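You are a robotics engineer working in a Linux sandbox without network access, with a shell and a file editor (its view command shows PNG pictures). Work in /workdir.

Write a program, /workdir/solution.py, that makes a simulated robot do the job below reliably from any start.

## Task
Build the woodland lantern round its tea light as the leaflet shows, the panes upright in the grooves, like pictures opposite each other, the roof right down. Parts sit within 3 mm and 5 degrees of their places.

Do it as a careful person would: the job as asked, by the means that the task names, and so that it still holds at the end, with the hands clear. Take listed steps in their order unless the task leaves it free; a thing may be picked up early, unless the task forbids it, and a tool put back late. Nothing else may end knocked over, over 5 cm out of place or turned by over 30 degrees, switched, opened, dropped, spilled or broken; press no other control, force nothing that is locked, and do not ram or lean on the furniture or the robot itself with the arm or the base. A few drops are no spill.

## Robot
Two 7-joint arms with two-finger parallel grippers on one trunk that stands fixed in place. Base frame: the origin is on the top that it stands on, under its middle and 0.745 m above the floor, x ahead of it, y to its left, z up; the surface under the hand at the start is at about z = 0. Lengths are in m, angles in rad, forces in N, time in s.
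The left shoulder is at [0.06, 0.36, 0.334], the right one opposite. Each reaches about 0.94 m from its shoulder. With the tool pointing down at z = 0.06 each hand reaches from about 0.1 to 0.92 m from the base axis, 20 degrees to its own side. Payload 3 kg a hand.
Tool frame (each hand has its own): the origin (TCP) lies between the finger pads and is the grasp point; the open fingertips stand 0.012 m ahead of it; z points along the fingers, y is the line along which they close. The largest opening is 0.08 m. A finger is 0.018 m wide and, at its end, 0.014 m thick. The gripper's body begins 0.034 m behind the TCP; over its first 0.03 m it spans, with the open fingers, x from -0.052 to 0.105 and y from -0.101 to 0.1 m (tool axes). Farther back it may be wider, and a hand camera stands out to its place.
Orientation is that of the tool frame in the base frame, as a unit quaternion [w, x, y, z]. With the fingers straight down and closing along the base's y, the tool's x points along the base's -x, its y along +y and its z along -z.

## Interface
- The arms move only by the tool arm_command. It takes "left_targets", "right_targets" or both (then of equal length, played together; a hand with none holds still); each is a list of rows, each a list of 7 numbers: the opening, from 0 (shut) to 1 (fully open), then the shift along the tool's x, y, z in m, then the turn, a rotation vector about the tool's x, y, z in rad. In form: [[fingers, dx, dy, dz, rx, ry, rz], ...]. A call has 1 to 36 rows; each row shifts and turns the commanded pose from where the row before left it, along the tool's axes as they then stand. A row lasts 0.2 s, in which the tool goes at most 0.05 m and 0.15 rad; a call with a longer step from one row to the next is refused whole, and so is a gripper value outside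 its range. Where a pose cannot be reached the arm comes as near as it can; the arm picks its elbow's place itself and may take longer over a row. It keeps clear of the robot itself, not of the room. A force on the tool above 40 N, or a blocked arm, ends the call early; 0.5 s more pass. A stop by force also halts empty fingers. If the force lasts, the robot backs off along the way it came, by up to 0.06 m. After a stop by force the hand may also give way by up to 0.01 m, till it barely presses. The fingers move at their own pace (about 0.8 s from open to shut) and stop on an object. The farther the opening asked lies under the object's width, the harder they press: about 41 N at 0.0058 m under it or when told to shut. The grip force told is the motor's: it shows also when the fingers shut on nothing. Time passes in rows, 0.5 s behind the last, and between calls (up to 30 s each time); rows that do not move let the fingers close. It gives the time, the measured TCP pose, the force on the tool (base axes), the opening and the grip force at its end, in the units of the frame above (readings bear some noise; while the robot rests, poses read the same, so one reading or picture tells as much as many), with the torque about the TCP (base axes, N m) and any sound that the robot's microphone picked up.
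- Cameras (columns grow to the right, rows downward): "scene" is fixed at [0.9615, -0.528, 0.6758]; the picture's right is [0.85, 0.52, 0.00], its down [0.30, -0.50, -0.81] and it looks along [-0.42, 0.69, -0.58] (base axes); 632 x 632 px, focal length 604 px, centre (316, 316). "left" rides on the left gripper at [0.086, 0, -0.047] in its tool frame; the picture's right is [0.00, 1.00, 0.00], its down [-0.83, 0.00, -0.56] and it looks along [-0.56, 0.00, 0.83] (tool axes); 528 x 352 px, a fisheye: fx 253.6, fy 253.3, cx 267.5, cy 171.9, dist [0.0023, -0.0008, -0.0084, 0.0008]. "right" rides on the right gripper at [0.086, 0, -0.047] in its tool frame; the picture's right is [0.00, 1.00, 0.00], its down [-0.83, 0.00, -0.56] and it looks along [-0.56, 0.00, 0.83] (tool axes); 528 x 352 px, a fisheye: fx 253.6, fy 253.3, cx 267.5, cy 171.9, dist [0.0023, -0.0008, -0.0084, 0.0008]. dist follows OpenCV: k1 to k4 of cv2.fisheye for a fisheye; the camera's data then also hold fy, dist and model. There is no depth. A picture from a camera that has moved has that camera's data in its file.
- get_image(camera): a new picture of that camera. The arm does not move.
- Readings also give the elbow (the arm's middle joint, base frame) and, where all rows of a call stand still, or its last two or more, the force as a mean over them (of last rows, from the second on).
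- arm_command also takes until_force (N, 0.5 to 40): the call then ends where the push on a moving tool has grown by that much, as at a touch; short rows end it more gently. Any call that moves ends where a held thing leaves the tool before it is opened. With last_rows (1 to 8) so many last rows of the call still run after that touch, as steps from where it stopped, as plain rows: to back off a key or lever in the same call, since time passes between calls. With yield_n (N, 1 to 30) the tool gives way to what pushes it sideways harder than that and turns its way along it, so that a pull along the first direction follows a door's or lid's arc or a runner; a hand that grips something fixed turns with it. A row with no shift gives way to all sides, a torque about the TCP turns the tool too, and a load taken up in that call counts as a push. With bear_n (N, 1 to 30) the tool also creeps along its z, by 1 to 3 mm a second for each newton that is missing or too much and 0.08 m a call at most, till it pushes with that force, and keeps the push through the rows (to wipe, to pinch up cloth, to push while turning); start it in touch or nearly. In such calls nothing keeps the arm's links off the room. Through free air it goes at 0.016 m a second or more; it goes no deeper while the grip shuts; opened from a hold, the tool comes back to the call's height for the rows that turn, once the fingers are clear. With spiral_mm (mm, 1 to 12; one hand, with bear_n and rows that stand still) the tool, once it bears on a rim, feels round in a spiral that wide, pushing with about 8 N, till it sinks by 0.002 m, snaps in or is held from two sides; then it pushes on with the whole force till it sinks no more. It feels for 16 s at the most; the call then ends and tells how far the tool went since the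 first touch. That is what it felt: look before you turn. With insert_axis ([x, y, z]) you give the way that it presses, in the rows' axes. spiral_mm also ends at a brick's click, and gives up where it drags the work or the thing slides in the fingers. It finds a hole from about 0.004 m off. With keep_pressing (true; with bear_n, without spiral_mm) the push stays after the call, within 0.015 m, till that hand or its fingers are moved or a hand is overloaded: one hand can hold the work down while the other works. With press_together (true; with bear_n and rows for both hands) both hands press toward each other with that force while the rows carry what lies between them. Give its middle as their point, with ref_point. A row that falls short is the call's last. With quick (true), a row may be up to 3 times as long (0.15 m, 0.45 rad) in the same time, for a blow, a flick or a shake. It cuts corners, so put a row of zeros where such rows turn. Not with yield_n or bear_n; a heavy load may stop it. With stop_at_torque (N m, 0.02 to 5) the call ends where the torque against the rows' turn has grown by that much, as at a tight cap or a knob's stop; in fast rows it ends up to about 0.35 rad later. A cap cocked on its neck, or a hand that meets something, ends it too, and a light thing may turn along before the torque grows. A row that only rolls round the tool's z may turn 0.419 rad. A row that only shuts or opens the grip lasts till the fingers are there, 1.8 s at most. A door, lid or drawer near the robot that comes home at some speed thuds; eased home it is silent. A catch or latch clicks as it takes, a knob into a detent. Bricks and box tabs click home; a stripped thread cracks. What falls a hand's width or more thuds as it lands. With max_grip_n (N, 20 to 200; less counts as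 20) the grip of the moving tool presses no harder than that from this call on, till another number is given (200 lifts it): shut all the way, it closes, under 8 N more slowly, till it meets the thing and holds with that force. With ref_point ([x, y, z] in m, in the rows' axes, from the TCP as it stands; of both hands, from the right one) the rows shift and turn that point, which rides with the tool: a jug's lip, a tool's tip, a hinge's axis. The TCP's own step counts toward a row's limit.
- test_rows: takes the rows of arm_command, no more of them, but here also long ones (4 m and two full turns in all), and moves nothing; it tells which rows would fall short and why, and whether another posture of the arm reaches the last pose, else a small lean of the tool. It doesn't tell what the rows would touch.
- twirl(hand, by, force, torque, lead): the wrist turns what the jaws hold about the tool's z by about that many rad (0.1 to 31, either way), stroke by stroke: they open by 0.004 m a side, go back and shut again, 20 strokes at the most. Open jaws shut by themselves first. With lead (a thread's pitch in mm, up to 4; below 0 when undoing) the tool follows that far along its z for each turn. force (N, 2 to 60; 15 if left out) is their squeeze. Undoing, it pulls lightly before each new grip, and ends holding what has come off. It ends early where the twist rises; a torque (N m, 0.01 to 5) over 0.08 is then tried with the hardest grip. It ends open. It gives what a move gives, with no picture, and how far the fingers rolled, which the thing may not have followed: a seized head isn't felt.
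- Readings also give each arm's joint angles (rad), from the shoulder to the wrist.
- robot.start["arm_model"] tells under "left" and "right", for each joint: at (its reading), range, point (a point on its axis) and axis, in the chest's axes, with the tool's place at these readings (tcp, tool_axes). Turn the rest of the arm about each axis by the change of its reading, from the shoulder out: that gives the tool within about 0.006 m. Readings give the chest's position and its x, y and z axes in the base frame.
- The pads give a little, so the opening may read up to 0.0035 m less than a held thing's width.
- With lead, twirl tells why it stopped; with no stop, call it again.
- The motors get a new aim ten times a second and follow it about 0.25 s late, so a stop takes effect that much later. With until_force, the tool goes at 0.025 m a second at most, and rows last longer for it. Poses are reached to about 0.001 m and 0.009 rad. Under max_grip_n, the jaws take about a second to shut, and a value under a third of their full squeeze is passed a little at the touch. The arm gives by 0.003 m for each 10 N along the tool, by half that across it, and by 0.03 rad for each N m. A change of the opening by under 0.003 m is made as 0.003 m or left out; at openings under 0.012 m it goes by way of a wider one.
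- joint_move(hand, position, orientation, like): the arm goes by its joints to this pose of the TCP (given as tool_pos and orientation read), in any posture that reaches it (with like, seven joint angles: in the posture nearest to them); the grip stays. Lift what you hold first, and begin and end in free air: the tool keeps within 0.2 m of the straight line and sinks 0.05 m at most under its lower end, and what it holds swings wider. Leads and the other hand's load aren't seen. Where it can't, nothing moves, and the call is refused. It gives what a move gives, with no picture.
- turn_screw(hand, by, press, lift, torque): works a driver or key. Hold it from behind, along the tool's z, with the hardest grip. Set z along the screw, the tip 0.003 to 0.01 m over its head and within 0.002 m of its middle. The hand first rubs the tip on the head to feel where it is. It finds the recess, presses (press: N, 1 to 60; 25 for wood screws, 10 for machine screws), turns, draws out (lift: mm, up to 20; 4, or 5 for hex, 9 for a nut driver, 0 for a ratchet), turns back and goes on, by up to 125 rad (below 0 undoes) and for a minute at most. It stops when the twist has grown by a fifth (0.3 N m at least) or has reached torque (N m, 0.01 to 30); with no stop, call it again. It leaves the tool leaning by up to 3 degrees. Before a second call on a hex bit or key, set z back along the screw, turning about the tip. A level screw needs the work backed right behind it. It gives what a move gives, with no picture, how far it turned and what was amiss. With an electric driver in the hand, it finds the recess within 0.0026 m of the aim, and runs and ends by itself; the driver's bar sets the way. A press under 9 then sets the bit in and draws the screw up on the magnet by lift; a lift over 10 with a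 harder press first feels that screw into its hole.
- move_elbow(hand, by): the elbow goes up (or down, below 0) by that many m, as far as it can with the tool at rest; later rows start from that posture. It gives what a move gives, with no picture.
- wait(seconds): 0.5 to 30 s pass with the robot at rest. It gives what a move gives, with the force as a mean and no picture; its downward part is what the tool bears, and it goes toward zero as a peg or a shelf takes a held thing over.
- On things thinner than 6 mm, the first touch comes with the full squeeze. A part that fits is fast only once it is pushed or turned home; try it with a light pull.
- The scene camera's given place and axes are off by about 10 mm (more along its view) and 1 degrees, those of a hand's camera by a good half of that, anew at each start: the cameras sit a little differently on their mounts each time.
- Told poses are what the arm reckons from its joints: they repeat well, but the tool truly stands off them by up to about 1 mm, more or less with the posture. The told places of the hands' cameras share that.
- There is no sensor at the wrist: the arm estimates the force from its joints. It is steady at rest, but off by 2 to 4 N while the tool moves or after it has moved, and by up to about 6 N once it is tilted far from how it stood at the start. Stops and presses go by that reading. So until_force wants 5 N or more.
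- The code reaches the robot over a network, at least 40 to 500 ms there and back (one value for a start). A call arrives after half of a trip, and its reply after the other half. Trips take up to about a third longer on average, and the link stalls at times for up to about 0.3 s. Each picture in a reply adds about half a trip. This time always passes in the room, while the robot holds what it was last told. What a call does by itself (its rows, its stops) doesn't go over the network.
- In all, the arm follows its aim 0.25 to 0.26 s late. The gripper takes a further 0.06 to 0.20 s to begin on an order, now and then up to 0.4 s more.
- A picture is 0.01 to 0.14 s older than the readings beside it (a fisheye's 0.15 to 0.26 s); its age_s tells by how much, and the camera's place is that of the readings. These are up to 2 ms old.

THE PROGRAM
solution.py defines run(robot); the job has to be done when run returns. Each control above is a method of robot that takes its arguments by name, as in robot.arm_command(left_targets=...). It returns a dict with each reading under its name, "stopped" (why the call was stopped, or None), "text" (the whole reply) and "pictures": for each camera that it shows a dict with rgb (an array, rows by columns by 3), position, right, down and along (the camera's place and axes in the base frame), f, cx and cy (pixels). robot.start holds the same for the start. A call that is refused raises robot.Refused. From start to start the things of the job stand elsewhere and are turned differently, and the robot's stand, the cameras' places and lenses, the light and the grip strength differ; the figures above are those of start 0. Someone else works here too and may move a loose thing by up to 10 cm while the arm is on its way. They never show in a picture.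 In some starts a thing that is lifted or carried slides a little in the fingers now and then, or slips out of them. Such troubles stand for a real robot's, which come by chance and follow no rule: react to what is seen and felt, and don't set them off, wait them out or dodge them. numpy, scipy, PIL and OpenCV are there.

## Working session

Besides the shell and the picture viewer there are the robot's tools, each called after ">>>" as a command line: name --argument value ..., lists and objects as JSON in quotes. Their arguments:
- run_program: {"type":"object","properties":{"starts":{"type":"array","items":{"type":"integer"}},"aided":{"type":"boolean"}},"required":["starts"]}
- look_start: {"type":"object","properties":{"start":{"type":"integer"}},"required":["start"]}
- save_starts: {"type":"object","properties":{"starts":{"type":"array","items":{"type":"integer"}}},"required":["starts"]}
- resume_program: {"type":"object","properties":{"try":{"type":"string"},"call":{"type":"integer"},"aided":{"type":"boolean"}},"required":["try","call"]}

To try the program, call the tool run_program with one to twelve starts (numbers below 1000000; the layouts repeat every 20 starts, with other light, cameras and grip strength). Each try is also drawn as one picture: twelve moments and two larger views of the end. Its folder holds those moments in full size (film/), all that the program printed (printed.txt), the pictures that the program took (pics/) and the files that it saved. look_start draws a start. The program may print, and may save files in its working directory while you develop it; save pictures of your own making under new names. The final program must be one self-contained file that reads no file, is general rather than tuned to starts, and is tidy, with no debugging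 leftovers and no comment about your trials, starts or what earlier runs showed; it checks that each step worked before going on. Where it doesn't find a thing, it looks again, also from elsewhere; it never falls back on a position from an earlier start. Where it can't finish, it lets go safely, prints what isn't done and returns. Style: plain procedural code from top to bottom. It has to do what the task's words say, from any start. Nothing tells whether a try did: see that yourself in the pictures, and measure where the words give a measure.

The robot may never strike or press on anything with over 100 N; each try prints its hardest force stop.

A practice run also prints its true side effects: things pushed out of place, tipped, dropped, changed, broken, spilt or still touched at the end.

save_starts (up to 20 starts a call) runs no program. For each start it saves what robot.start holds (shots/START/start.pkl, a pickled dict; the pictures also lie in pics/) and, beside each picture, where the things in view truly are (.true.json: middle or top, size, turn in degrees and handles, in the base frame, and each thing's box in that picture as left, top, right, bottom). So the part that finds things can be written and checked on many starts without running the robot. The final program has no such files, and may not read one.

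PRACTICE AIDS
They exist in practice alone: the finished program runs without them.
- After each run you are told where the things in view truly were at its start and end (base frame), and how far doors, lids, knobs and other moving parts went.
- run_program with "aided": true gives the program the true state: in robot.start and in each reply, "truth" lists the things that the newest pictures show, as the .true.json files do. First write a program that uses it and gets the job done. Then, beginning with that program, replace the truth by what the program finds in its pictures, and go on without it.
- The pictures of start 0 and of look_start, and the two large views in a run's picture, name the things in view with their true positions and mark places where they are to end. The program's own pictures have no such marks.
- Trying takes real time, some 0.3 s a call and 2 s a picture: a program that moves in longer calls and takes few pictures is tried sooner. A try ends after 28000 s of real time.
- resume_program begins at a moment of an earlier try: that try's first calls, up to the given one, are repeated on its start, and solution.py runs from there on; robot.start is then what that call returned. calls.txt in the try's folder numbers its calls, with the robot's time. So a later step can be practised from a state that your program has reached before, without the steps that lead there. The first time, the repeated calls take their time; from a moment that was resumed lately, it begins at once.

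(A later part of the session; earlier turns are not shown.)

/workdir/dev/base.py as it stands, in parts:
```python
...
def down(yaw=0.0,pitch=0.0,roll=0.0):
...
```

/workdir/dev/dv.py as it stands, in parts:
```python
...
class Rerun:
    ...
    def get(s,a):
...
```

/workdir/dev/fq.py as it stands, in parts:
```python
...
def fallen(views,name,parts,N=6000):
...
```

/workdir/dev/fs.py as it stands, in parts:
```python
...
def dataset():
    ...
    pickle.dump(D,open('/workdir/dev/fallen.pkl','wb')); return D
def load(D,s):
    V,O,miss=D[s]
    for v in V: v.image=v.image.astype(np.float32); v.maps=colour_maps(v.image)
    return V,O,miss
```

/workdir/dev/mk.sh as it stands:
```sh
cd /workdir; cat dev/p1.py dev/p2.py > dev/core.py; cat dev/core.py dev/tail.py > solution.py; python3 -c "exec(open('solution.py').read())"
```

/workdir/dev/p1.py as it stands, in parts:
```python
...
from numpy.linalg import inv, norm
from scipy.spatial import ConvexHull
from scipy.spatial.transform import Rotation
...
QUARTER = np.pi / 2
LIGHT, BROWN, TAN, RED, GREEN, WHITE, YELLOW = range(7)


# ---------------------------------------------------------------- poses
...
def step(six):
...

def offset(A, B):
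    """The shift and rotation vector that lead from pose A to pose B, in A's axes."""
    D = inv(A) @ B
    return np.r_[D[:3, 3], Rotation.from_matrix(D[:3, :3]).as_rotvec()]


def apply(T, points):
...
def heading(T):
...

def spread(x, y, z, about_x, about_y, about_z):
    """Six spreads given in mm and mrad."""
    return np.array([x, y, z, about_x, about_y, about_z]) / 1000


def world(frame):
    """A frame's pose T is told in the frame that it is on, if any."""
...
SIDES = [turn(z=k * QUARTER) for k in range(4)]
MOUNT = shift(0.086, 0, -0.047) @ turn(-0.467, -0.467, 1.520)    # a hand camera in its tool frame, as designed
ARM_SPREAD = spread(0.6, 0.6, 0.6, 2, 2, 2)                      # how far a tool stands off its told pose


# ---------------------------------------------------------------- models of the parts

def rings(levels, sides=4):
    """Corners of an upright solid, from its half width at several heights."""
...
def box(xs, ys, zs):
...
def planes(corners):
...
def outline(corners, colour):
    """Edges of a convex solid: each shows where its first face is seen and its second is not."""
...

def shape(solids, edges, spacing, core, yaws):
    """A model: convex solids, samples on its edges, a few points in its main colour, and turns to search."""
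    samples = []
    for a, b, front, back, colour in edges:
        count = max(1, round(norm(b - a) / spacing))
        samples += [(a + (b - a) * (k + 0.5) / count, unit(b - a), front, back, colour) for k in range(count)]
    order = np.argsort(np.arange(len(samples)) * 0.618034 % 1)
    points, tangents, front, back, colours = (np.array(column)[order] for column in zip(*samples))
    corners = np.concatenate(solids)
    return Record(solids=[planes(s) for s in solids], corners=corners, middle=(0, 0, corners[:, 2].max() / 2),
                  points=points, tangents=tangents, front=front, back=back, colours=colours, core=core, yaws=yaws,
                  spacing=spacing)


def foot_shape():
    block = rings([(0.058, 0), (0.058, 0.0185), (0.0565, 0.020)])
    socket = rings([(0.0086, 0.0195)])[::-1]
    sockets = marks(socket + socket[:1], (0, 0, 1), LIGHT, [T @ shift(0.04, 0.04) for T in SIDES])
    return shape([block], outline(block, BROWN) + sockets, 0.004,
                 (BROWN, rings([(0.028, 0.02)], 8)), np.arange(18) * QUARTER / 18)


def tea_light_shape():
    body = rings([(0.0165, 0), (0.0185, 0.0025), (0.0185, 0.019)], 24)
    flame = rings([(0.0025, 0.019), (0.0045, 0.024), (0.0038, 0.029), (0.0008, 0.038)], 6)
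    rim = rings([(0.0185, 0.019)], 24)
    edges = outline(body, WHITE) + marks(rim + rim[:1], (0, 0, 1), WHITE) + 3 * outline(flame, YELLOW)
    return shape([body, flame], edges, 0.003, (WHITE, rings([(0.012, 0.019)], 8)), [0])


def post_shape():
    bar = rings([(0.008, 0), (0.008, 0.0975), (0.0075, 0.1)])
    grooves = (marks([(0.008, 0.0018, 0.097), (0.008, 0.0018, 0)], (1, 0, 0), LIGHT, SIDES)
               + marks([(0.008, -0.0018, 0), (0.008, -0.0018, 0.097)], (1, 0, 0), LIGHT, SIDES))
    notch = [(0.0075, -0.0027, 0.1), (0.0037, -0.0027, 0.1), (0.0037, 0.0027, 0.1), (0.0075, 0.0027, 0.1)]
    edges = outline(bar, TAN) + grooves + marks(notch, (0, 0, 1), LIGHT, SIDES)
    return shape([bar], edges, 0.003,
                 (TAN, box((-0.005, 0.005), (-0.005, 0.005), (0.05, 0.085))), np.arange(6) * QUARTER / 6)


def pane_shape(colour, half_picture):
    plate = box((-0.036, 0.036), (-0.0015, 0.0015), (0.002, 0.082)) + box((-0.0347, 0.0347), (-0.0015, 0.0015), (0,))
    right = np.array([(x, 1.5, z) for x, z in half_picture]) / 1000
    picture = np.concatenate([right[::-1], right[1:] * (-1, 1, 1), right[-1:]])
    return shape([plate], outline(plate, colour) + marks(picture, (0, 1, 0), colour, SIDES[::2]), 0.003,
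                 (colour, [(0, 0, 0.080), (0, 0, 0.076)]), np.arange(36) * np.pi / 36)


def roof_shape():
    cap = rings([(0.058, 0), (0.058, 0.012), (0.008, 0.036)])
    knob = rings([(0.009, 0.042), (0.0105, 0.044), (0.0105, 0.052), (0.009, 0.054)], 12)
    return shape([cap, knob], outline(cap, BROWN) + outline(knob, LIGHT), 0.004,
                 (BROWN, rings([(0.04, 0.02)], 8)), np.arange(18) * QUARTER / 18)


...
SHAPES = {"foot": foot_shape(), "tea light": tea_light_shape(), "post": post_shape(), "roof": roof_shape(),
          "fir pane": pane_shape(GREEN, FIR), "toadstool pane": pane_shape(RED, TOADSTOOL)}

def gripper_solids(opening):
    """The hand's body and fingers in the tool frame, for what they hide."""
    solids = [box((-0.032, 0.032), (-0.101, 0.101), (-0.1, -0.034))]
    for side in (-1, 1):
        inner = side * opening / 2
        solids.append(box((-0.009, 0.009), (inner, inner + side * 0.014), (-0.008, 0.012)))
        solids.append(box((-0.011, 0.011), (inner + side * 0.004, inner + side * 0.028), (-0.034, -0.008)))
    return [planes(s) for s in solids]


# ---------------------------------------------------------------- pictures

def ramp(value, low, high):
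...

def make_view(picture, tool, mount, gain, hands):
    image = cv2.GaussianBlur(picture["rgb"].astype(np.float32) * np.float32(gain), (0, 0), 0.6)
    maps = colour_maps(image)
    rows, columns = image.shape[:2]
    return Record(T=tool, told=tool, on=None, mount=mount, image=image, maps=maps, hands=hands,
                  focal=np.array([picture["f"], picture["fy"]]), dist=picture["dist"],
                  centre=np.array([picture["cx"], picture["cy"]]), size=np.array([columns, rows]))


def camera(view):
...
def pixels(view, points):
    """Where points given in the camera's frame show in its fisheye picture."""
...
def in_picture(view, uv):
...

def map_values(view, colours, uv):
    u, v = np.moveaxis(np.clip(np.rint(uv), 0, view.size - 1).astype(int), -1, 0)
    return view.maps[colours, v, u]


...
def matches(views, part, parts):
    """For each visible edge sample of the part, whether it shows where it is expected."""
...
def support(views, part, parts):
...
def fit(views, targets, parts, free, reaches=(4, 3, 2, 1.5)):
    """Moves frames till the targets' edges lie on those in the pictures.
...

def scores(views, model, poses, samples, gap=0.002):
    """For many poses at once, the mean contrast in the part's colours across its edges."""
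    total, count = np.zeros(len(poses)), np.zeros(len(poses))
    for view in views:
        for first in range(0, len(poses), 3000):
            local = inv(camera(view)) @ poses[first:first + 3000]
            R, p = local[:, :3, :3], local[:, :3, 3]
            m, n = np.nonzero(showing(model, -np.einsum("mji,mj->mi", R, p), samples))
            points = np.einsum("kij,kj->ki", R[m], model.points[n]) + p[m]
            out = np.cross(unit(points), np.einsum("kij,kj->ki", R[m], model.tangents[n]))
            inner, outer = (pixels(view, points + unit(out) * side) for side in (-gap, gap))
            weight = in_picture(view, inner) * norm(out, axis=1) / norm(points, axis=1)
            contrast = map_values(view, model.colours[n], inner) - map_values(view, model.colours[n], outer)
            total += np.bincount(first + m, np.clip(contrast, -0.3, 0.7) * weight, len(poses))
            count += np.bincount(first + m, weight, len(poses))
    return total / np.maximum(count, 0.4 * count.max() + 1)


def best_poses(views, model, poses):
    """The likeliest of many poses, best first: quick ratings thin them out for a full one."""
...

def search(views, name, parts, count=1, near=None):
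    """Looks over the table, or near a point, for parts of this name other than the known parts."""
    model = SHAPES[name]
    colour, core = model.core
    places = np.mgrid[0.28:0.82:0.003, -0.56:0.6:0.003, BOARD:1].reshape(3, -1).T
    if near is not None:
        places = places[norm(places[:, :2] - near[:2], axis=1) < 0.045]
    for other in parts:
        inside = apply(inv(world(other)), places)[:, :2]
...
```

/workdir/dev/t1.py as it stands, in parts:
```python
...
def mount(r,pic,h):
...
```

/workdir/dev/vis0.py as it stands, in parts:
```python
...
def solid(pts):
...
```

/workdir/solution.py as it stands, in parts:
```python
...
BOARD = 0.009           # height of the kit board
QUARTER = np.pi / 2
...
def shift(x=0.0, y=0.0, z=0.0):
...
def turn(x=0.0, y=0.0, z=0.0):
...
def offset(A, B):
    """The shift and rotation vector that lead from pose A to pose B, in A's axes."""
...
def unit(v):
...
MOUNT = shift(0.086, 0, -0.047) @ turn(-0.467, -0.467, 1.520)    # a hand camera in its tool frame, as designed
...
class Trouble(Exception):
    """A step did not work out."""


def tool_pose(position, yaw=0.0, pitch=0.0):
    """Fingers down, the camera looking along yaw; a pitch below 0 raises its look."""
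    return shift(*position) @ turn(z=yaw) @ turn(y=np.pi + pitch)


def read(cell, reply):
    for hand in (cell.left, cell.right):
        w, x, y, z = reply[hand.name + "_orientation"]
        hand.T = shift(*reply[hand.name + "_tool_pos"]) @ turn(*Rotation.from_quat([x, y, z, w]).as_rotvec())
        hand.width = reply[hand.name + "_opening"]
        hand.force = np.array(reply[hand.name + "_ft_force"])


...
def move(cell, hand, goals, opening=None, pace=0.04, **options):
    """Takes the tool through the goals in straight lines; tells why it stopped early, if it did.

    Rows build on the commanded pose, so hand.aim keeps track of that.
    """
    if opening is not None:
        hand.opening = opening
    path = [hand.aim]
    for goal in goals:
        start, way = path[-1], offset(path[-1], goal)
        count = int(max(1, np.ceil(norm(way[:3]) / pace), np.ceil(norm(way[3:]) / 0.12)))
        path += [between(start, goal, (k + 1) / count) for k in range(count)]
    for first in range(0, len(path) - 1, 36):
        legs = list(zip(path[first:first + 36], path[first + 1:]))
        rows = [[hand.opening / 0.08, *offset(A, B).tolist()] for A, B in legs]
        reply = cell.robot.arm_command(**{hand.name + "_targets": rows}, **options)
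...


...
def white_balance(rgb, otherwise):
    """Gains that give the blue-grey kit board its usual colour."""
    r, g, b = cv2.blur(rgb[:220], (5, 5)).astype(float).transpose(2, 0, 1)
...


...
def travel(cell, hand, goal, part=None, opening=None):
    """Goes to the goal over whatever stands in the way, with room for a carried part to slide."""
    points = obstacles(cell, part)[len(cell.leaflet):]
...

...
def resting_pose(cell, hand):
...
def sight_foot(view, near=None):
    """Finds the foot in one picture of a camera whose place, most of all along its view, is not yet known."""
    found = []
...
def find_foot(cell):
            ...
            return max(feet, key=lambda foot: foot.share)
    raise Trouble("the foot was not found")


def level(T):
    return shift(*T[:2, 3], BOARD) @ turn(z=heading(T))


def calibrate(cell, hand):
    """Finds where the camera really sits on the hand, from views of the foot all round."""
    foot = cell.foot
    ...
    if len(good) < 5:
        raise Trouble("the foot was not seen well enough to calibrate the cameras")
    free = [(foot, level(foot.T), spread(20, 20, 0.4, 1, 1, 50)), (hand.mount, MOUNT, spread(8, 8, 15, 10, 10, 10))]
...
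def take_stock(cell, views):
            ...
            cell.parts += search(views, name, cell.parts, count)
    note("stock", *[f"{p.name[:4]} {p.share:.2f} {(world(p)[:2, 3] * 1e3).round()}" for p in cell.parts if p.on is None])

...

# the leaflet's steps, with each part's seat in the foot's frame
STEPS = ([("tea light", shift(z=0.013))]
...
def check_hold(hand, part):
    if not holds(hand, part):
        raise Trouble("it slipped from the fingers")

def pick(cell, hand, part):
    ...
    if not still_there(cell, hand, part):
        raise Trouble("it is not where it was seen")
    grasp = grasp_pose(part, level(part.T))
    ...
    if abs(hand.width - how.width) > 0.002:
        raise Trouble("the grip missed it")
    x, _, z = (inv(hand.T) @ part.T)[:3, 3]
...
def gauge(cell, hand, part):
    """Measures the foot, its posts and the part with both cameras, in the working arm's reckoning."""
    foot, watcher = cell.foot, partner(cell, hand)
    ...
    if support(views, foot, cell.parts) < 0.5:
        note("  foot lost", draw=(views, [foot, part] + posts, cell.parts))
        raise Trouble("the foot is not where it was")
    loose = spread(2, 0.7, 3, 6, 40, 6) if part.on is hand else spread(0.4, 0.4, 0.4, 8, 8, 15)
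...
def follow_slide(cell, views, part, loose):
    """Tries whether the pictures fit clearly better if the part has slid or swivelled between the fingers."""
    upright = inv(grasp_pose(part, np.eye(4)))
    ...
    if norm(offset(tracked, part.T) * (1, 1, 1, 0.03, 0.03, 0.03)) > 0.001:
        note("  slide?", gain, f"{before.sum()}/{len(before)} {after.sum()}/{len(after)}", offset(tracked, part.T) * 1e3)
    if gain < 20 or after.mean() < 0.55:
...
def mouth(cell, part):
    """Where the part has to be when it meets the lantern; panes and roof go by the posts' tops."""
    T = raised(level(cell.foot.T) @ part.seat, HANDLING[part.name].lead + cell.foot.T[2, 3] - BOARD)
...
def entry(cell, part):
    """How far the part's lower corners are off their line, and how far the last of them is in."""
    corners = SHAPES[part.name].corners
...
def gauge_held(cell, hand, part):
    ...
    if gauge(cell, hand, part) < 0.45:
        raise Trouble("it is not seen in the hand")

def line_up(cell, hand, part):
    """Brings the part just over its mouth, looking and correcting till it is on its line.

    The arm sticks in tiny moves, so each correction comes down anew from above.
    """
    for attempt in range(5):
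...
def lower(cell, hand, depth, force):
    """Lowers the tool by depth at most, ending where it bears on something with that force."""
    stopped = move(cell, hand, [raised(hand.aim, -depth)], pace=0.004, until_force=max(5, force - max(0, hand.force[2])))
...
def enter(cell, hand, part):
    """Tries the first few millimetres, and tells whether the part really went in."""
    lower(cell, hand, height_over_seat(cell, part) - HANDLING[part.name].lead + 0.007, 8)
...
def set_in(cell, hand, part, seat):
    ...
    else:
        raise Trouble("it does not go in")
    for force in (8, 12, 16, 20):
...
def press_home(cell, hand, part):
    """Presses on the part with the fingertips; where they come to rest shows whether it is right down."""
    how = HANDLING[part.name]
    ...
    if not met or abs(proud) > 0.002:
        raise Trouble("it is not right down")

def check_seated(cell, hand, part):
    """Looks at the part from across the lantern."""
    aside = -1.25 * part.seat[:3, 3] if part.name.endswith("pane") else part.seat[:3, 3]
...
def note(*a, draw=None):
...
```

View /workdir/pics/a.png

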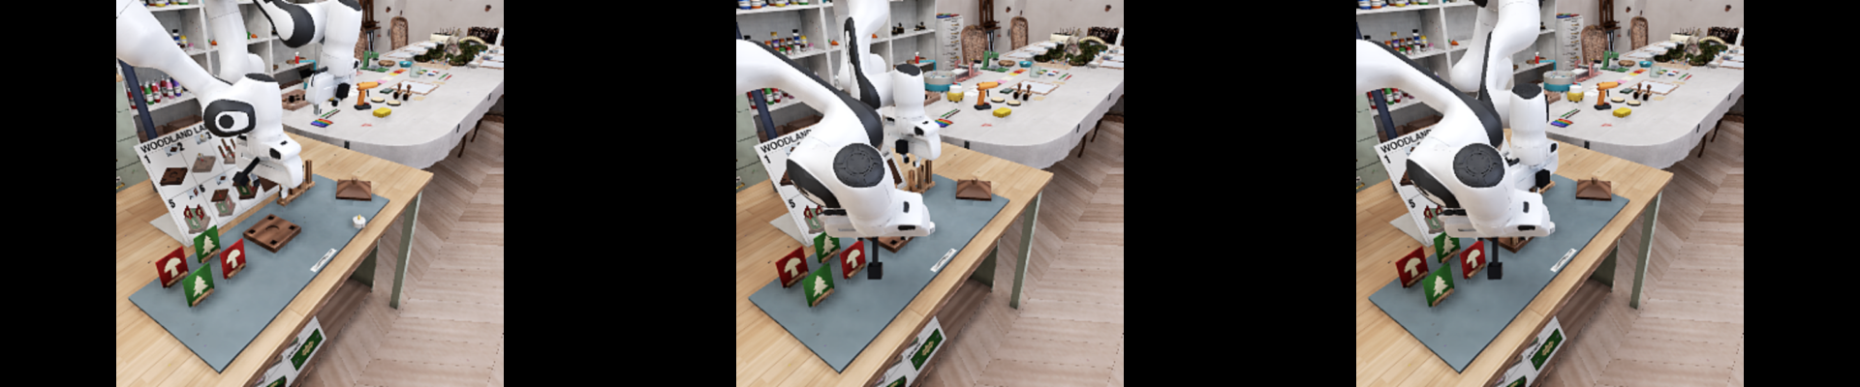

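```bash
cd /workdir && cat > dev/exp2.py <<'EOF'

def post6(hand,T):
    lean=unit(np.cross((0,0,-1),T[:3,2]))*np.arccos(np.clip(-T[2,2],-1,1))
    return lean
def P6(p,lx,ly,yaw): return shift(*p)@turn(lx,ly,0)@turn(z=yaw)@turn(y=np.pi)
def rows_for(hand,path):
    path=[hand.aim]+path
    return [[1,*offset(A,B).tolist()] for A,B in zip(path,path[1:])]
def _run(robot):
    left, right = (Record(name=name, side=side, on=None, opening=0.08, gain=np.ones(3), mount=Record(T=MOUNT, on=None)) for name, side in (("left", 1), ("right", -1)))
    cell = Record(robot=robot, left=left, right=right, middle=np.array([0.5, 0, BOARD]))
    read(cell, robot.start); left.aim, right.aim = left.T, right.T
    for h in (left,right): move(cell,h,[resting_pose(cell,h)])
    first=True
    for h in (left,right):
        for p in ((0.42,0.2,0.1),(0.6,0.0,0.1),(0.6,0.25,0.1)):
            p=(p[0],p[1]*h.side,p[2])
            for sg in (1,-1):
                yaws=-0.6*h.side+sg*np.arange(0,3.7,0.2)
                r=robot.test_rows(**{h.name+'_targets':rows_for(h,[P6(p,0,0,y) for y in yaws])})
                if first: print({k:v for k,v in r.items() if k not in('truth',)}); first=False
                print(h.name,p,sg,r['text'][:420].replace('\n',' | '))
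    c=np.array([0.62,0,0.2])
    for name,ang,yl,yr,d in (('V post',.785,-QUARTER,QUARTER,.054),('V pane',.785,-QUARTER,0,.04),('anti',QUARTER,-QUARTER,QUARTER,.05),('anti0',QUARTER,0,0,.05)):
        L=P6(c,-ang,0,yl); R=P6(c,ang,0,yr); R=R@shift(z=-d)
        for h,T in ((left,L),(right,R)):
            r=robot.test_rows(**{h.name+'_targets':rows_for(h,[T@shift(z=-.05),T])})
            print(name,h.name,r['text'][:400].replace('\n',' | '))
            s=move(cell,h,[T@shift(z=-.05),T]); print('   moved',s,np.round(offset(T,h.T)*1e3,1),h.force,robot.log[-1][2][h.name+'_joint angles'],robot.log[-1][2][h.name+'_elbow'])
        robot.get_image(camera='scene'); robot.get_image(camera='left'); robot.get_image(camera='right')
        for h in (right,left): move(cell,h,[h.aim@shift(z=-.06),resting_pose(cell,h)])
EOF
sh dev/mk.sh && cat dev/exp2.py >> solution.py
```

```text
(no output)
```

>>> run_program --starts '[0]' --aided true

```text
start 0: the program ran to its end; ended at 70 s after 50 calls; force stops 0; side effects: none; picture: runs/015_start0/film.png
truly, at the start (base frame, m): electric tea light middle [0.667, 0.159, 0.028], turned 166.0 degrees; grooved post middle [0.41, 0.196, 0.059], turned 90.0 degrees; grooved post middle [0.41, 0.242, 0.059], turned 90.0 degrees; grooved post middle [0.41, 0.288, 0.059], turned 90.0 degrees; grooved post middle [0.41, 0.334, 0.059], turned 90.0 degrees; fir pane middle [0.415, -0.115, 0.05], turned 90.0 degrees; toadstool pane middle [0.415, -0.22, 0.05], turned 90.0 degrees; toadstool pane middle [0.51, -0.115, 0.05], turned 90.0 degrees; fir pane middle [0.51, -0.22, 0.05], turned 90.0 degrees; lantern roof middle [0.555, 0.374, 0.036], turned 161.0 degrees; lantern foot middle [0.49, 0.05, 0.019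], turned 90.0 degrees; lantern kit board middle [0.525, 0.05, 0.012], turned 90.0 degrees; lantern leaflet middle [0.231, 0.014, 0.133], turned 87.0 degrees
truly, at the end (base frame, m): electric tea light middle [0.667, 0.159, 0.028], turned 166.0 degrees; grooved post middle [0.41, 0.196, 0.059], turned 90.0 degrees; grooved post middle [0.41, 0.242, 0.059], turned 90.0 degrees; grooved post middle [0.41, 0.288, 0.059], turned 90.0 degrees; grooved post middle [0.41, 0.334, 0.059], turned 90.0 degrees; fir pane middle [0.415, -0.115, 0.05], turned 90.0 degrees; toadstool pane middle [0.415, -0.22, 0.05], turned 90.0 degrees; toadstool pane middle [0.51, -0.115, 0.05], turned 90.0 degrees; fir pane middle [0.51, -0.22, 0.05], turned 90.0 degrees; lantern roof middle [0.555, 0.374, 0.036], turned 161.0 degrees; lantern foot middle [0.49, 0.05, 0.019], turned 90.0 degrees; lantern kit board middle [0.525, 0.05, 0.012], turned 90.0 degrees; lantern leaflet middle [0.231, 0.014, 0.133], turned 87.0 degrees
anti0 right every row is in reach
   moved None [-0.4 -0.2  0.2 -0.  -2.8 -0. ] [-2.2 -1.3 -2.2] [0.18, 0.59, 0.021, 1.974, 1.731, 1.452, -1.004] [0.3002, -0.3151, 0.5511]
 calls 51 cpu 0
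```

```bash
cd /workdir && cat runs/015_start0/log.txt | cut -c1-520; python3 - <<'EOF'
import cv2,glob,numpy as np,pickle
L=pickle.load(open('/workdir/runs/015_start0/log.pkl','rb'))
P=[list(r['pictures'].values())[0]['rgb'] for k,kw,r in L if k=='get_image' and kw['camera']=='scene']
cv2.imwrite('/workdir/pics/a.png',np.hstack([cv2.resize(x,(450,450)) for x in P])[...,::-1])
EOF
```

```text
{'stopped': None, 'text': "left hand would fall short: row 17, 18, 19 (row 17: the arm would meet the robot's body; short by 0.0 m and 0.07 rad; another posture of the arm reaches the last pose)", 'left hand would fall short': "row 17, 18, 19 (row 17: the arm would meet the robot's body; short by 0.0 m and 0.07 rad; another posture of the arm reaches the last pose)", 'pictures': {}}
left (0.42, 0.2, 0.1) 1 left hand would fall short: row 17, 18, 19 (row 17: the arm would meet the robot's body; short by 0.0 m and 0.07 rad; another posture of the arm reaches the last pose)
left (0.42, 0.2, 0.1) -1 every row is in reach
left (0.6, 0.0, 0.1) 1 left hand would fall short: row 16, 17, 18, 19 (row 16: joint 7 at its end (1 is at the shoulder); short by 0.0 m and 0.244 rad; another posture of the arm reaches the last pose)
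left (0.6, 0.0, 0.1) -1 every row is in reach
left (0.6, 0.25, 0.1) 1 left hand would fall short: row 18, 19 (row 18: joint 7 at its end (1 is at the shoulder); short by 0.0 m and 0.122 rad; another posture of the arm reaches the last pose)
left (0.6, 0.25, 0.1) -1 every row is in reach
right (0.42, -0.2, 0.1) 1 every row is in reach
right (0.42, -0.2, 0.1) -1 right hand would fall short: row 17, 18, 19 (row 17: the arm would meet the robot's body; short by 0.0 m and 0.07 rad; another posture of the arm reaches the last pose)
right (0.6, -0.0, 0.1) 1 every row is in reach
right (0.6, -0.0, 0.1) -1 right hand would fall short: row 16, 17, 18, 19 (row 16: joint 7 at its end (1 is at the shoulder); short by 0.0 m and 0.244 rad; another posture of the arm reaches the last pose)
right (0.6, -0.25, 0.1) 1 every row is in reach
right (0.6, -0.25, 0.1) -1 right hand would fall short: row 18, 19 (row 18: joint 7 at its end (1 is at the shoulder); short by 0.0 m and 0.122 rad; another posture of the arm reaches the last pose)
V post left every row is in reach
   moved None [-0.2  0.3  0.1  2.4 -0.4  2.1] [-1.1 -1.6 -1.4] [0.176, 0.45, 0.321, 1.941, 1.026, 0.668, -1.934] [0.26, 0.2979, 0.5851]
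V post right every row is in reach
   moved None [-0.5 -0.3  0.7 -1.3 -3.1  0.5] [-0.9 -0.6  0.9] [0.351, 0.33, 0.047, 1.984, 1.079, 0.817, -1.951] [0.2278, -0.294, 0.606]
V pane left every row is in reach
   moved None [-0.4 -0.2  0.1 -1.8  2.7 -0.8] [ 0.5  0.7 -0.7] [0.178, 0.447, 0.321, 1.944, 1.025, 0.661, -1.93] [0.2589, 0.298, 0.5851]
V pane right every row is in reach
   moved None [ -3.3   1.7 -10.8 -31.3  -6.6  -4.9] [ -3.5 -15.8  16.4] [0.253, 0.342, 0.154, 1.981, 1.091, 0.794, -0.407] [0.2341, -0.3019, 0.6041]
anti left every row is in reach
   moved None [ 0.1  0.4 -0.1  2.  -4.  -2. ] [-0.3 -0.5 -1.2] [0.209, 0.621, 0.091, 1.923, 1.78, 1.374, -2.569] [0.304, 0.3011, 0.5432]
anti right every row is in reach
   moved None [ 0.7  0.   0.6 -4.  -0.  -0. ] [-1.8 -1.6 -1.1] [0.353, 0.599, -0.171, 1.977, 1.799, 1.538, -2.56] [0.2951, -0.2883, 0.5489]
anti0 left every row is in reach
   moved None [-0.3  0.6  0.6  2.8  1.4 -1.4] [-0.4 -1.1 -1.5] [0.061, 0.637, 0.262, 1.92, 1.714, 1.295, -1.009] [0.31, 0.323, 0.541]
anti0 right every row is in reach
   moved None [-0.4 -0.2  0.2 -0.  -2.8 -0. ] [-2.2 -1.3 -2.2] [0.18, 0.59, 0.021, 1.974, 1.731, 1.452, -1.004] [0.3002, -0.3151, 0.5511]
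```

View /workdir/pics/a.png

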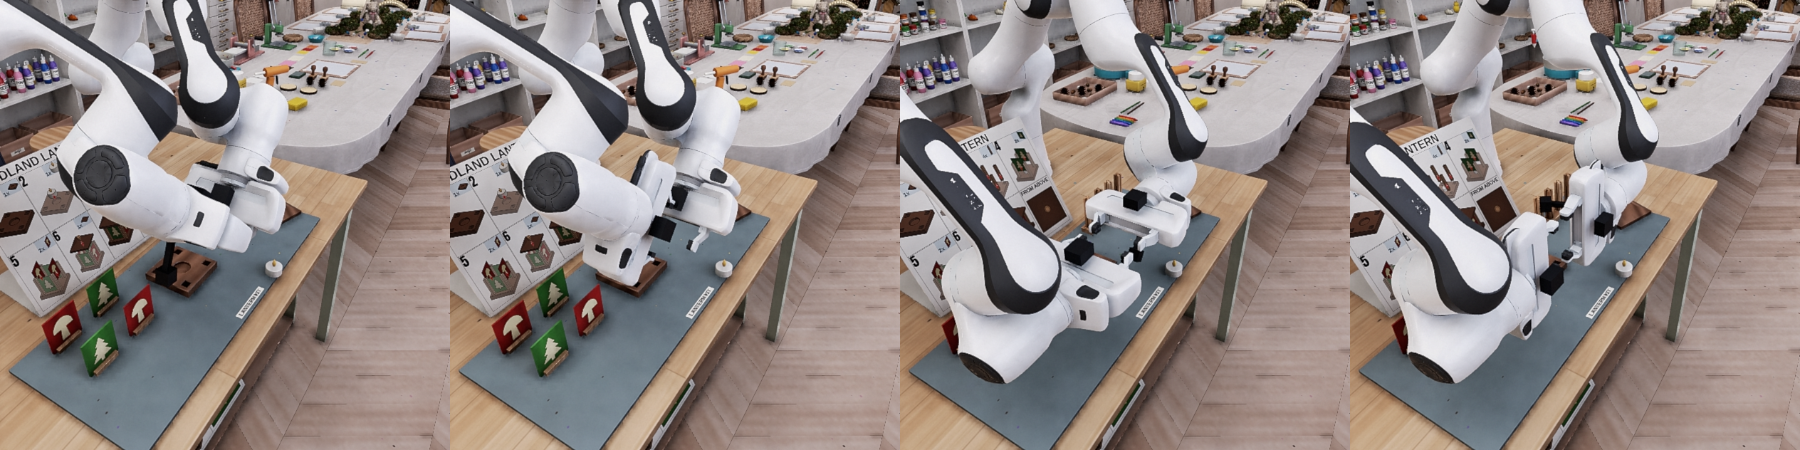

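```bash
cd /workdir && cp dev/p1.py dev/p1_v1.py && cp dev/p2.py dev/p2_v1.py && python3 - <<'EOF'
s=open('dev/p1.py').read()
def rep(a,b):
    global s
    assert s.count(a)==1,a
    s=s.replace(a,b)
rep('''LIGHT, BROWN, TAN, RED, GREEN, WHITE, YELLOW = range(7)
''','''LIGHT, BROWN, TAN, RED, GREEN, WHITE, YELLOW = range(7)
RANDOM = np.random.default_rng(0)
''')
rep('''def offset(A, B):''','''def many_poses(rotations, places):
    poses = np.tile(np.eye(4), (len(places), 1, 1))
    poses[:, :3, :3], poses[:, :3, 3] = rotations.as_matrix(), places
    return poses


def offset(A, B):''')
rep('''def spread(x''','''def level(T):
    return shift(*T[:2, 3], BOARD) @ turn(z=heading(T))


def spread(x''')
rep('''def shape(solids, edges, spacing, core, yaws):
    """A model: convex solids, samples on its edges, a few points in its main colour, and turns to search."""''',
'''def shape(pieces, edges, spacing, colour, core, yaws):
    """A model: convex pieces, samples on its edges, its main colour, a few points in it, and turns to search."""''')
rep('''    corners = np.concatenate(solids)
    return Record(solids=[planes(s) for s in solids], corners=corners, middle=(0, 0, corners[:, 2].max() / 2),
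                  points=points, tangents=tangents, front=front, back=back, colours=colours, core=core, yaws=yaws,
                  spacing=spacing)''','''    corners = np.concatenate(pieces)
    return Record(pieces=pieces, solids=[planes(piece) for piece in pieces], corners=corners,
                  middle=corners.max(axis=0) * (0, 0, 0.5), points=points, tangents=tangents, front=front, back=back,
                  colours=colours, spacing=spacing, colour=colour, core=core, yaws=yaws)''')
rep('''    for a, b, front, back, colour in edges:
        count = max(1, round(norm(b - a) / spacing))
        samples += [(a + (b - a) * (k + 0.5) / count, unit(b - a), front, back, colour) for k in range(count)]''',
'''    for a, b, *looks in edges:
        count = max(1, round(norm(b - a) / spacing))
        samples += [(a + (b - a) * (k + 0.5) / count, unit(b - a), *looks) for k in range(count)]''')
rep('(BROWN, rings([(0.028, 0.02)], 8))','BROWN, rings([(0.028, 0.02)], 8)')
rep('(WHITE, rings([(0.012, 0.019)], 8))','WHITE, rings([(0.012, 0.019)], 8)')
rep('(TAN, box((-0.005, 0.005), (-0.005, 0.005), (0.05, 0.085)))','TAN, box((-0.005, 0.005), (-0.005, 0.005), (0.05, 0.085))')
rep('(colour, [(0, 0, 0.080), (0, 0, 0.076)])','colour, [(0, 0, 0.080), (0, 0, 0.076)]')
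rep('(BROWN, rings([(0.04, 0.02)], 8))','BROWN, rings([(0.04, 0.02)], 8)')
a=s.index('def gripper_solids'); b=s.index('# ---------------------------------------------------------------- pictures')
s=s[:a]+'''def gripper_pieces(opening):
    """The hand's body and fingers in the tool frame."""
    pieces = [box((-0.032, 0.032), (-0.101, 0.101), (-0.1, -0.034))]
    for side in (-1, 1):
        inner = side * opening / 2
        pieces.append(box((-0.009, 0.009), (inner, inner + side * 0.014), (-0.008, 0.012)))
        pieces.append(box((-0.011, 0.011), (inner + side * 0.004, inner + side * 0.028), (-0.034, -0.008)))
    return pieces


CAMERA_AND_WRIST = [box((-0.052, 0.105), (-0.03, 0.03), (-0.1, -0.034)), rings([(0.055, -0.15), (0.055, -0.1)], 8),
                    rings([(0.14, -0.25), (0.14, -0.17), (0.09, -0.14)], 8)]


def placed(T, name):
    return [apply(T, piece) for piece in SHAPES[name].pieces]


def bulk(pieces):
    """Convex pieces as solids and as points along their edges, for measuring gaps."""
    edges = [(a, b) for piece in pieces for a, b, *_ in outline(piece, LIGHT) if tuple(a) < tuple(b)]
    return Record(solids=[planes(piece) for piece in pieces],
                  points=np.concatenate([np.linspace(a, b, 2 + int(norm(b - a) / 0.012)) for a, b in edges]))


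def distance(points, solids):
    """How far each point lies from the nearest solid; below 0 inside it."""
    return np.min([(points @ solid[:, :3].T + solid[:, 3]).max(axis=-1) for solid in solids], axis=0)


def gap(moving, T, standing):
    """The least distance between a bulk at the pose T and a standing one; below 0 if they overlap."""
    return min(distance(apply(T, moving.points), standing.solids).min(),
               distance(apply(inv(T), standing.points), moving.solids).min())


'''+s[b:]
rep('''def make_view(''','''def groove_map(image):
    """Where a thin dark line in wood is near: what tells a lying post from the table."""
    r, g, b = np.log(image + 8).transpose(2, 0, 1)
    patch = np.ones((7, 7), np.uint8)
    return cv2.dilate(ramp(cv2.morphologyEx(g, cv2.MORPH_BLACKHAT, patch), 0.15, 0.35) * ramp(r - b, 0.5, 0.7), patch)


def make_view(''')
rep('''def map_values(view, colours, uv):
    u, v = np.moveaxis(np.clip(np.rint(uv), 0, view.size - 1).astype(int), -1, 0)
    return view.maps[colours, v, u]''','''def nearest_pixels(view, uv):
    """Rows and columns, for reading a map."""
    u, v = np.moveaxis(np.clip(np.rint(uv), 0, view.size - 1).astype(int), -1, 0)
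    return v, u''')
rep('''def scores(views, model, poses, samples, gap=0.002):''','''# ---------------------------------------------------------------- searching

def scores(views, model, poses, samples, span=0.002):''')
rep('''            inner, outer = (pixels(view, points + unit(out) * side) for side in (-gap, gap))
            weight = in_picture(view, inner) * norm(out, axis=1) / norm(points, axis=1)
            contrast = map_values(view, model.colours[n], inner) - map_values(view, model.colours[n], outer)
''','''            inner, outer = (pixels(view, points + unit(out) * side) for side in (-span, span))
            weight = in_picture(view, inner) * norm(out, axis=1) / norm(points, axis=1)
            contrast = np.subtract(*(view.maps[(model.colours[n], *nearest_pixels(view, uv))] for uv in (inner, outer)))
''')
a=s.index('def search(')
s=s[:a]+'''def nearest_views(views, point):
    """The four views that show a point best."""
    def remoteness(view):
        local = apply(inv(camera(view)), point)
        return norm(local) + (not in_picture(view, pixels(view, local)))
    return sorted(views, key=remoteness)[:4]


def candidate(views, name, T, parts, loose):
    """Fits a part that may be at the pose T, and rates it."""
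    part = Record(name=name, T=T, on=None, loose=loose)
    close = nearest_views(views, apply(T, SHAPES[name].middle))
    fit(close, [part], parts, [(part, T, 2 * loose)])
    part.share = support(close, part, parts)
    return part


def search_standing(views, name, parts, count=1, near=None):
    """Looks over the board, or near a point, for upright parts of this name other than the known parts."""
    model = SHAPES[name]
    places = np.mgrid[0.28:0.82:0.003, -0.56:0.6:0.003, BOARD:1].reshape(3, -1).T
    if near is not None:
        places = places[norm(places[:, :2] - near[:2], axis=1) < 0.045]
    for other in parts:
        inside = apply(inv(world(other)), places)[:, :2]
        room = SHAPES[other.name].corners[:, :2].max(axis=0) + model.corners[:, 1].max() * 0.8
        places = places[(abs(inside) > room).any(axis=1)]
    total, seen = np.zeros((2, len(places)))
    for view in views:
        uv = pixels(view, apply(inv(camera(view)), places[:, None] + model.core))
        total += (view.maps[model.colour][nearest_pixels(view, uv)] * in_picture(view, uv)).sum(axis=1)
        seen += in_picture(view, uv).sum(axis=1)
    places = places[total > 0.35 * np.maximum(seen, len(model.core) * len(views) / 2)]
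    poses = np.tile([turn(z=yaw) for yaw in model.yaws], (len(places), 1, 1))
    poses[:, :3, 3] = np.repeat(places, len(model.yaws), axis=0)
    poses = best_poses(views, model, poses) if len(poses) else poses
    found = []
    for _ in range(2 * count + 2):
        if not len(poses):
            break
        part = candidate(views, name, poses[0], parts + found, STANDING)
        poses = poses[norm(poses[:, :3, 3] - poses[0, :3, 3], axis=1) > 0.012]
        if part.share > 0.35 and all(norm(part.T[:3, 3] - other.T[:3, 3]) > 0.015 for other in found):
            found.append(part)
    return sorted(found, key=lambda part: -part.share)[:count]


def telltale_spots(views, name, parts, leaflet):
    """The spots over the table that look most like such a part where no known part is in the picture."""
    spots = np.mgrid[0.24:0.86:0.006, -0.56:0.6:0.006, BOARD:0.15:0.008].reshape(3, -1).T
    spots = spots[distance(spots, [planes(leaflet)]) > -0.03]
    total, seen = np.zeros((2, len(spots)))
    for view in views:
        back, known = inv(camera(view)), np.zeros(view.image.shape[:2], np.uint8)
        for part in parts:
            uv = pixels(view, apply(back @ world(part), SHAPES[part.name].points))
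            cv2.fillConvexPoly(known, cv2.convexHull(np.int32(uv)), 1)
        likeness = groove_map(view.image) if name == "post" else view.maps[SHAPES[name].colour]
        uv = pixels(view, apply(back, spots))
        votes = in_picture(view, uv) & (cv2.dilate(known, None, iterations=2)[nearest_pixels(view, uv)] == 0)
        total += likeness[nearest_pixels(view, uv)] * votes
        seen += votes
    return spots[np.argsort(-total / (seen + 1.5))[:500]]


def search_fallen(views, name, parts, leaflet):
    """Looks for a part that may lie any way round: many guesses are each improved step by step."""
    model = SHAPES[name]
    centred = shift(*-model.middle)
    places = RANDOM.choice(telltale_spots(views, name, parts, leaflet), 6000) + RANDOM.normal(0, 0.004, (6000, 3))
    faces = Rotation.create_group("O")[RANDOM.integers(24, size=6000)]
    flat = many_poses(Rotation.from_euler("z", RANDOM.uniform(0, 2 * np.pi, (6000, 1))) * faces, places)
    flat[:, 2, 3] = BOARD - (flat[:, 2, :3] @ (model.corners - model.middle).T).min(axis=1)
    poses = np.r_[flat, many_poses(Rotation.from_quat(RANDOM.normal(size=(6000, 4))), places)]
    lookalikes = [planes(piece) for part in parts if SHAPES[part.name].colour == model.colour
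                  for piece in placed(world(part), part.name)] + [np.array([[0, 0, 1, 0.005]])]
    kernel = 0.6 * (model.points[:20] - model.middle)

    def rate(guesses, span):
        inner = kernel @ guesses[:, :3, :3].transpose(0, 2, 1) + guesses[:, None, :3, 3]
        return scores(views, model, guesses @ centred, 100, span) - (distance(inner, lookalikes).min(axis=1) < 0.005)

    coarse = np.clip(model.corners[:, 0].max() / 6, 0.003, 0.006)
    for count, size, span in ((300, 1, coarse), (100, 0.5, 0.7 * coarse), (30, 0.25, 0.002)):
        poses = poses[np.argsort(-rate(poses, span))[:count]]
        for _ in range(5):
            noise = RANDOM.normal(0, size, (10, count, 6)) * (RANDOM.random((10, count, 6)) < 0.5)
            noise[0] = 0
            noise = noise.reshape(-1, 6)
            tries = np.tile(poses, (10, 1, 1)) @ many_poses(Rotation.from_rotvec(noise[:, 3:] * 0.2), noise[:, :3] * 0.01)
            poses = tries[rate(tries, span).reshape(10, count).argmax(axis=0) * count + np.arange(count)]
    return max((candidate(views, name, T @ centred, parts, FALLEN) for T in poses), key=lambda part: part.share)
'''
rep('''ARM_SPREAD = spread(0.6, 0.6, 0.6, 2, 2, 2)                      # how far a tool stands off its told pose
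''','''ARM_SPREAD = spread(0.6, 0.6, 0.6, 2, 2, 2)                      # how far a tool stands off its told pose
STANDING = spread(2, 2, 0.4, 3, 3, 50)                           # how far a part is off the pose it was found in
FALLEN = spread(2.5, 2.5, 2.5, 40, 40, 40)
''')
open('dev/p1.py','w').write(s)
EOF
cat > dev/p2.py <<'EOF'


# ---------------------------------------------------------------- hands

class Trouble(Exception):
    """A step did not work out."""


def tool_pose(position, yaw=0.0, pitch=0.0):
    """Fingers down, the camera looking along yaw; a pitch below 0 raises its look."""
    return shift(*position) @ turn(z=yaw) @ turn(y=np.pi + pitch)


def raised(T, height):
    return shift(z=height) @ T


def backed(tool, length):
    return tool @ shift(z=-length)


def bearing(hand, tool):
    """A tool's pose as its place, its lean about x and y, and its yaw within the turn that the wrist allows."""
    lean = unit(np.cross((0, 0, -1), tool[:3, 2])) * np.arccos(np.clip(-tool[2, 2], -1, 1))
    yaw = heading(turn(*-lean) @ tool @ turn(y=np.pi))
    return np.r_[tool[:3, 3], lean[:2], (yaw + hand.side + np.pi) % (2 * np.pi) - np.pi - hand.side]


def awkwardness(hand, tool):
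    """How far the hand is turned and leant from the way that suits it best."""
    *_, about_x, about_y, yaw = bearing(hand, tool)
    return abs(yaw + hand.side * 0.6) + 5 * (about_x ** 2 + about_y ** 2)


def partner(cell, hand):
    return cell.right if hand is cell.left else cell.left


def read(cell, reply):
    for hand in (cell.left, cell.right):
        w, x, y, z = reply[hand.name + "_orientation"]
        hand.T = shift(*reply[hand.name + "_tool_pos"]) @ turn(*Rotation.from_quat([x, y, z, w]).as_rotvec())
        hand.width = reply[hand.name + "_opening"]
        hand.force = np.array(reply[hand.name + "_ft_force"])


def between(A, B, share):
    T = A @ turn(*offset(A, B)[3:] * share)
    T[:3, 3] += (B[:3, 3] - A[:3, 3]) * share
    return T


def move(cell, hand, goals, opening=None, pace=0.04, **options):
    """Takes the tool through the goals in straight lines; tells why it stopped early, if it did.

    Rows build on the commanded pose, so hand.aim keeps track of that.
    """
    if opening is not None:
        hand.opening = opening
    path = [hand.aim]
    for goal in goals:
        start, way = path[-1], offset(path[-1], goal)
        count = int(max(1, np.ceil(norm(way[:3]) / pace), np.ceil(norm(way[3:]) / 0.12)))
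        path += [between(start, goal, (k + 1) / count) for k in range(count)]
    for first in range(0, len(path) - 1, 36):
        legs = list(zip(path[first:first + 36], path[first + 1:]))
        rows = [[hand.opening / 0.08, *offset(A, B).tolist()] for A, B in legs]
        reply = cell.robot.arm_command(**{hand.name + "_targets": rows}, **options)
        read(cell, reply)
        hand.aim = legs[-1][1]
        if reply["stopped"]:
            passed = [between(A, B, share) for A, B in legs for share in np.linspace(0, 1, 41)]
            hand.aim = min(passed, key=lambda T: norm(offset(T, hand.T) * (1, 1, 1, 0.1, 0.1, 0.1)))
            return reply["stopped"]
    return None


def move_freely(cell, hand, goals, opening=None, pace=0.04):
    """A move that ends in free air, where the tool stands as commanded: a clear difference is an error in hand.aim."""
    stopped = move(cell, hand, goals, opening, pace)
    if stopped:
        note("  stopped", stopped)
        hand.aim = hand.T
        raise Trouble(stopped)
    error = hand.T[:3, 3] - hand.aim[:3, 3]
    if norm(offset(hand.aim, hand.T) * (1, 1, 1, .1, .1, .1)) > 0.004:
        note("  off aim", hand.name, offset(hand.aim, hand.T) * 1e3, hand.force)
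    if 0.0012 < norm(error) < 0.02:
        hand.aim = shift(*error) @ hand.aim


def lower(cell, hand, depth, force):
    """Lowers the tool by depth at most, ending where it bears on something with that force."""
    stopped = move(cell, hand, [raised(hand.aim, -depth)], pace=0.004, until_force=max(5, force - max(0, hand.force[2])))
    note("  lower", round(depth * 1e3, 1), bool(stopped), hand.force, hand.T[:3, 3] * 1e3)
    return stopped


def load(cell, hand):
    return next((part for part in cell.parts if part.on is hand), None)


def hand_bulk(opening, part=None):
    return bulk(gripper_pieces(opening) + CAMERA_AND_WRIST + (placed(part.T, part.name) if part else []))


def surroundings(cell, apart_from, floor=BOARD):
    around = bulk([cell.leaflet] + cell.holders + [piece for part in cell.parts if part is not apart_from
                                                   for piece in placed(world(part), part.name)])
    around.solids.append(np.array([[0, 0, 1, -floor]]))
    return around


def travel(cell, hand, goal, opening=None):
    """Goes to the goal over whatever stands in the way, with room for a carried part to slide."""
    part = load(cell, hand)
    body, around = hand_bulk(max(hand.width, opening or 0), part), surroundings(cell, part)
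    start, end = bearing(hand, hand.aim), bearing(hand, goal)
    count = 2 + int(max(norm(end[:3] - start[:3]) / 0.03, norm(end[3:] - start[3:]) / 0.11))
    path = [shift(x, y) @ turn(a, b) @ tool_pose((0, 0, 0), yaw) for x, y, _, a, b, yaw in np.linspace(start, end, count)]
    profiles = []
    for order in (1, -1):
        height, heights = 0, []
        for T, least in zip(path[::order], np.linspace(start[2], end[2], count)[::order]):
            height = max(height, least)
            while height < 0.35 and gap(body, raised(T, height), around) < 0.025:
                height += 0.005
            heights.append(height)
        profiles.append(heights[::order])
    heights = maximum_filter1d(np.min(profiles, axis=0), 3)
    move_freely(cell, hand, [raised(T, height) for T, height in zip(path, heights)] + [goal], opening)


def stand_by(cell, hand, goal):
    if norm(offset(hand.aim, goal)) > 0.02:
        travel(cell, hand, goal, 0.08)


# ---------------------------------------------------------------- looking round

KIT = {"roof": 1, "tea light": 1, "fir pane": 2, "toadstool pane": 2, "post": 4}


def white_balance(rgb, otherwise):
    """Gains that give the blue-grey kit board its usual colour."""
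    r, g, b = cv2.blur(rgb[:220], (5, 5)).astype(float).transpose(2, 0, 1)
    board = (b > 1.03 * r) & (g > r) & (g > 70)
    if board.sum() < 8000:
        return otherwise
    return np.array([135, 149, 158]) / np.median(rgb[:220][board], axis=0)


def look(cell, hand):
    picture = cell.robot.get_image(camera=hand.name)["pictures"][hand.name]
    hand.gain = white_balance(picture["rgb"], hand.gain)
    grippers = [(h.T, [planes(piece) for piece in gripper_pieces(h.width)], 0.002) for h in (cell.left, cell.right)]
    return make_view(picture, hand.T, hand.mount, hand.gain, grippers)


def resting_pose(cell, hand):
    return tool_pose((0.48, cell.middle[1] + hand.side * 0.28, 0.31), 0, 0.2)


def watching_pose(cell, hand):
    return tool_pose(cell.foot.T[:3, 3] + (0.13, hand.side * 0.17, 0.17), -hand.side * 2.22, -0.55)


def survey_poses(cell, hand, nudge=(0, 0, 0)):
    """Where a hand sees its half of the board from: aslant, from above, from behind and from its resting place."""
    spot = cell.middle + np.add(nudge, (0, 0.2, 0.2)) * (1, hand.side, 1)
    return [watching_pose(cell, hand), tool_pose(spot, -hand.side * QUARTER, 0.5),
            tool_pose(spot + (-0.03, 0, 0.02), 0, 0.2), resting_pose(cell, hand)]


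def tour(cell, hand, goals):
    views = []
    for goal in goals:
        travel(cell, hand, goal)
        views.append(look(cell, hand))
    return views


def sight_foot(view, near=None):
    """Finds the foot in one picture of a camera whose place, most of all along its view, is not yet known."""
    found = []
    for depth in (0, 0.012, -0.012, 0.024, -0.024):
        view.T = view.told @ MOUNT @ shift(z=depth) @ inv(MOUNT)
        for foot in search_standing([view], "foot", [], near=near):
            foot.seen_from = view.T
            found.append(foot)
        if any(foot.share > 0.78 for foot in found):
            break
    return max(found, key=lambda foot: foot.share, default=None)


def nearest_side(T, wanted):
    """Of the four poses in which a square part looks the same, the one turned most like the wanted one."""
    return min((T @ side for side in SIDES), key=lambda T: norm(offset(T, wanted)[3:]))


def find_foot(cell):
    """Finds the foot roughly, with cameras that are not yet calibrated; the leaflet stands behind it."""
    for nudge in ((0, 0, 0), (-0.05, 0, 0.04), (0.08, 0, 0)):
        for hand in (cell.left, cell.right):
            move_freely(cell, hand, [shift(*nudge) @ resting_pose(cell, hand)])
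        feet = [sight_foot(look(cell, hand)) for hand in (cell.left, cell.right)]
        feet = [foot for foot in feet if foot and foot.share > 0.72]
        if feet:
            cell.foot = max(feet, key=lambda foot: foot.share)
            cell.foot.T = level(nearest_side(cell.foot.T, np.eye(4)))
            cell.parts, cell.middle = [cell.foot], cell.foot.T[:3, 3]
            cell.leaflet = cell.middle + (box((-0.36, -0.135), (-0.35, 0.3), (0,)) + box((-0.28,), (-0.35, 0.3), (0.26,)))
            return
    raise Trouble("the foot was not found")


def calibrate(cell, hand):
    """Finds where the camera really sits on the hand, from views of the foot all round."""
    foot = cell.foot
    centre = foot.T[:3, 3]
    around = [tool_pose(centre + (0, 0, 0.16), hand.side * 0.7), tool_pose(centre + (0.02, 0, 0.15)),
              tool_pose(centre + (0, 0, 0.16), -hand.side * QUARTER)]
    views = tour(cell, hand, around + survey_poses(cell, hand))
    good = []
    for view in views:
        seen = sight_foot(view, centre)
        view.T = view.told
        if seen and seen.share > 0.6:
            view.T = foot.T @ inv(nearest_side(seen.T, foot.T)) @ seen.seen_from
            fit([view], [foot], [], [(view, view.T, spread(15, 15, 15, 15, 15, 15))])
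            good.append(view)
    if len(good) < 5:
        raise Trouble("the foot was not seen well enough to calibrate the cameras")
    free = [(foot, level(foot.T), spread(20, 20, 0.4, 1, 1, 50)), (hand.mount, MOUNT, spread(8, 8, 15, 10, 10, 10))]
    fit(good, [foot], [], free + [(view, view.told, ARM_SPREAD) for view in good], (3, 3, 2, 1.5))
    note("cal", hand.name, len(good), offset(MOUNT, hand.mount.T) * 1e3, foot.T[:3, 3] * 1e3)
    return views[3:]


def take_stock(cell, views, sure):
    """Looks for the parts that are not known: upright ones first, if they show as well as sure, then fallen ones."""
    def missing(name):
        return KIT[name] - sum(part.name == name for part in cell.parts)

    for name in filter(missing, KIT):
        cell.parts += [part for part in search_standing(views, name, cell.parts, missing(name)) if part.share > sure]
    for name in KIT:
        for _ in range(missing(name)):
            part = search_fallen(views, name, cell.parts, cell.leaflet)
            note("  fallen", name, round(part.share, 2), apply(part.T, SHAPES[name].middle) * 1e3, "tilt", round(np.degrees(np.arccos(part.T[2, 2]))),
                 draw=(nearest_views(views, part.T[:3, 3]), [part], cell.parts))
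            if part.share > 0.4:
                cell.parts.append(part)
    note("stock", *[f"{p.name[:4]} {p.share:.2f} {(world(p)[:2, 3] * 1e3).round()}" for p in cell.parts if p.on is None])


def holders(parts):
    """The rack and the stands, as blocks round the feet of the posts and panes that stand in them."""
    sizes = {"post": (0.016, 0.022), "fir pane": (0.01, 0.028), "toadstool pane": (0.01, 0.028)}
    return [part.T[:3, 3] + box((-x, x), (-y, y), (0, 0.014))
            for part in parts if part.name in sizes for x, y in [sizes[part.name]]]


def survey(cell, nudge):
    """Looks over the board again, forgets what is no longer in its place, and searches for it."""
    views = []
    for hand in (cell.left, cell.right):
        stand_by(cell, hand, resting_pose(cell, hand))
    for hand in (cell.left, cell.right):
        views += tour(cell, hand, survey_poses(cell, hand, nudge))
    for part in list(cell.parts):
        close = nearest_views(views, world(part)[:3, 3])
        if part.on is None:
            fit(close, [part], cell.parts, [(part, part.T, part.loose)])
        matched = matches(close, part, cell.parts)
        note("  kept?", part.name, len(matched), round(matched.mean(), 2))
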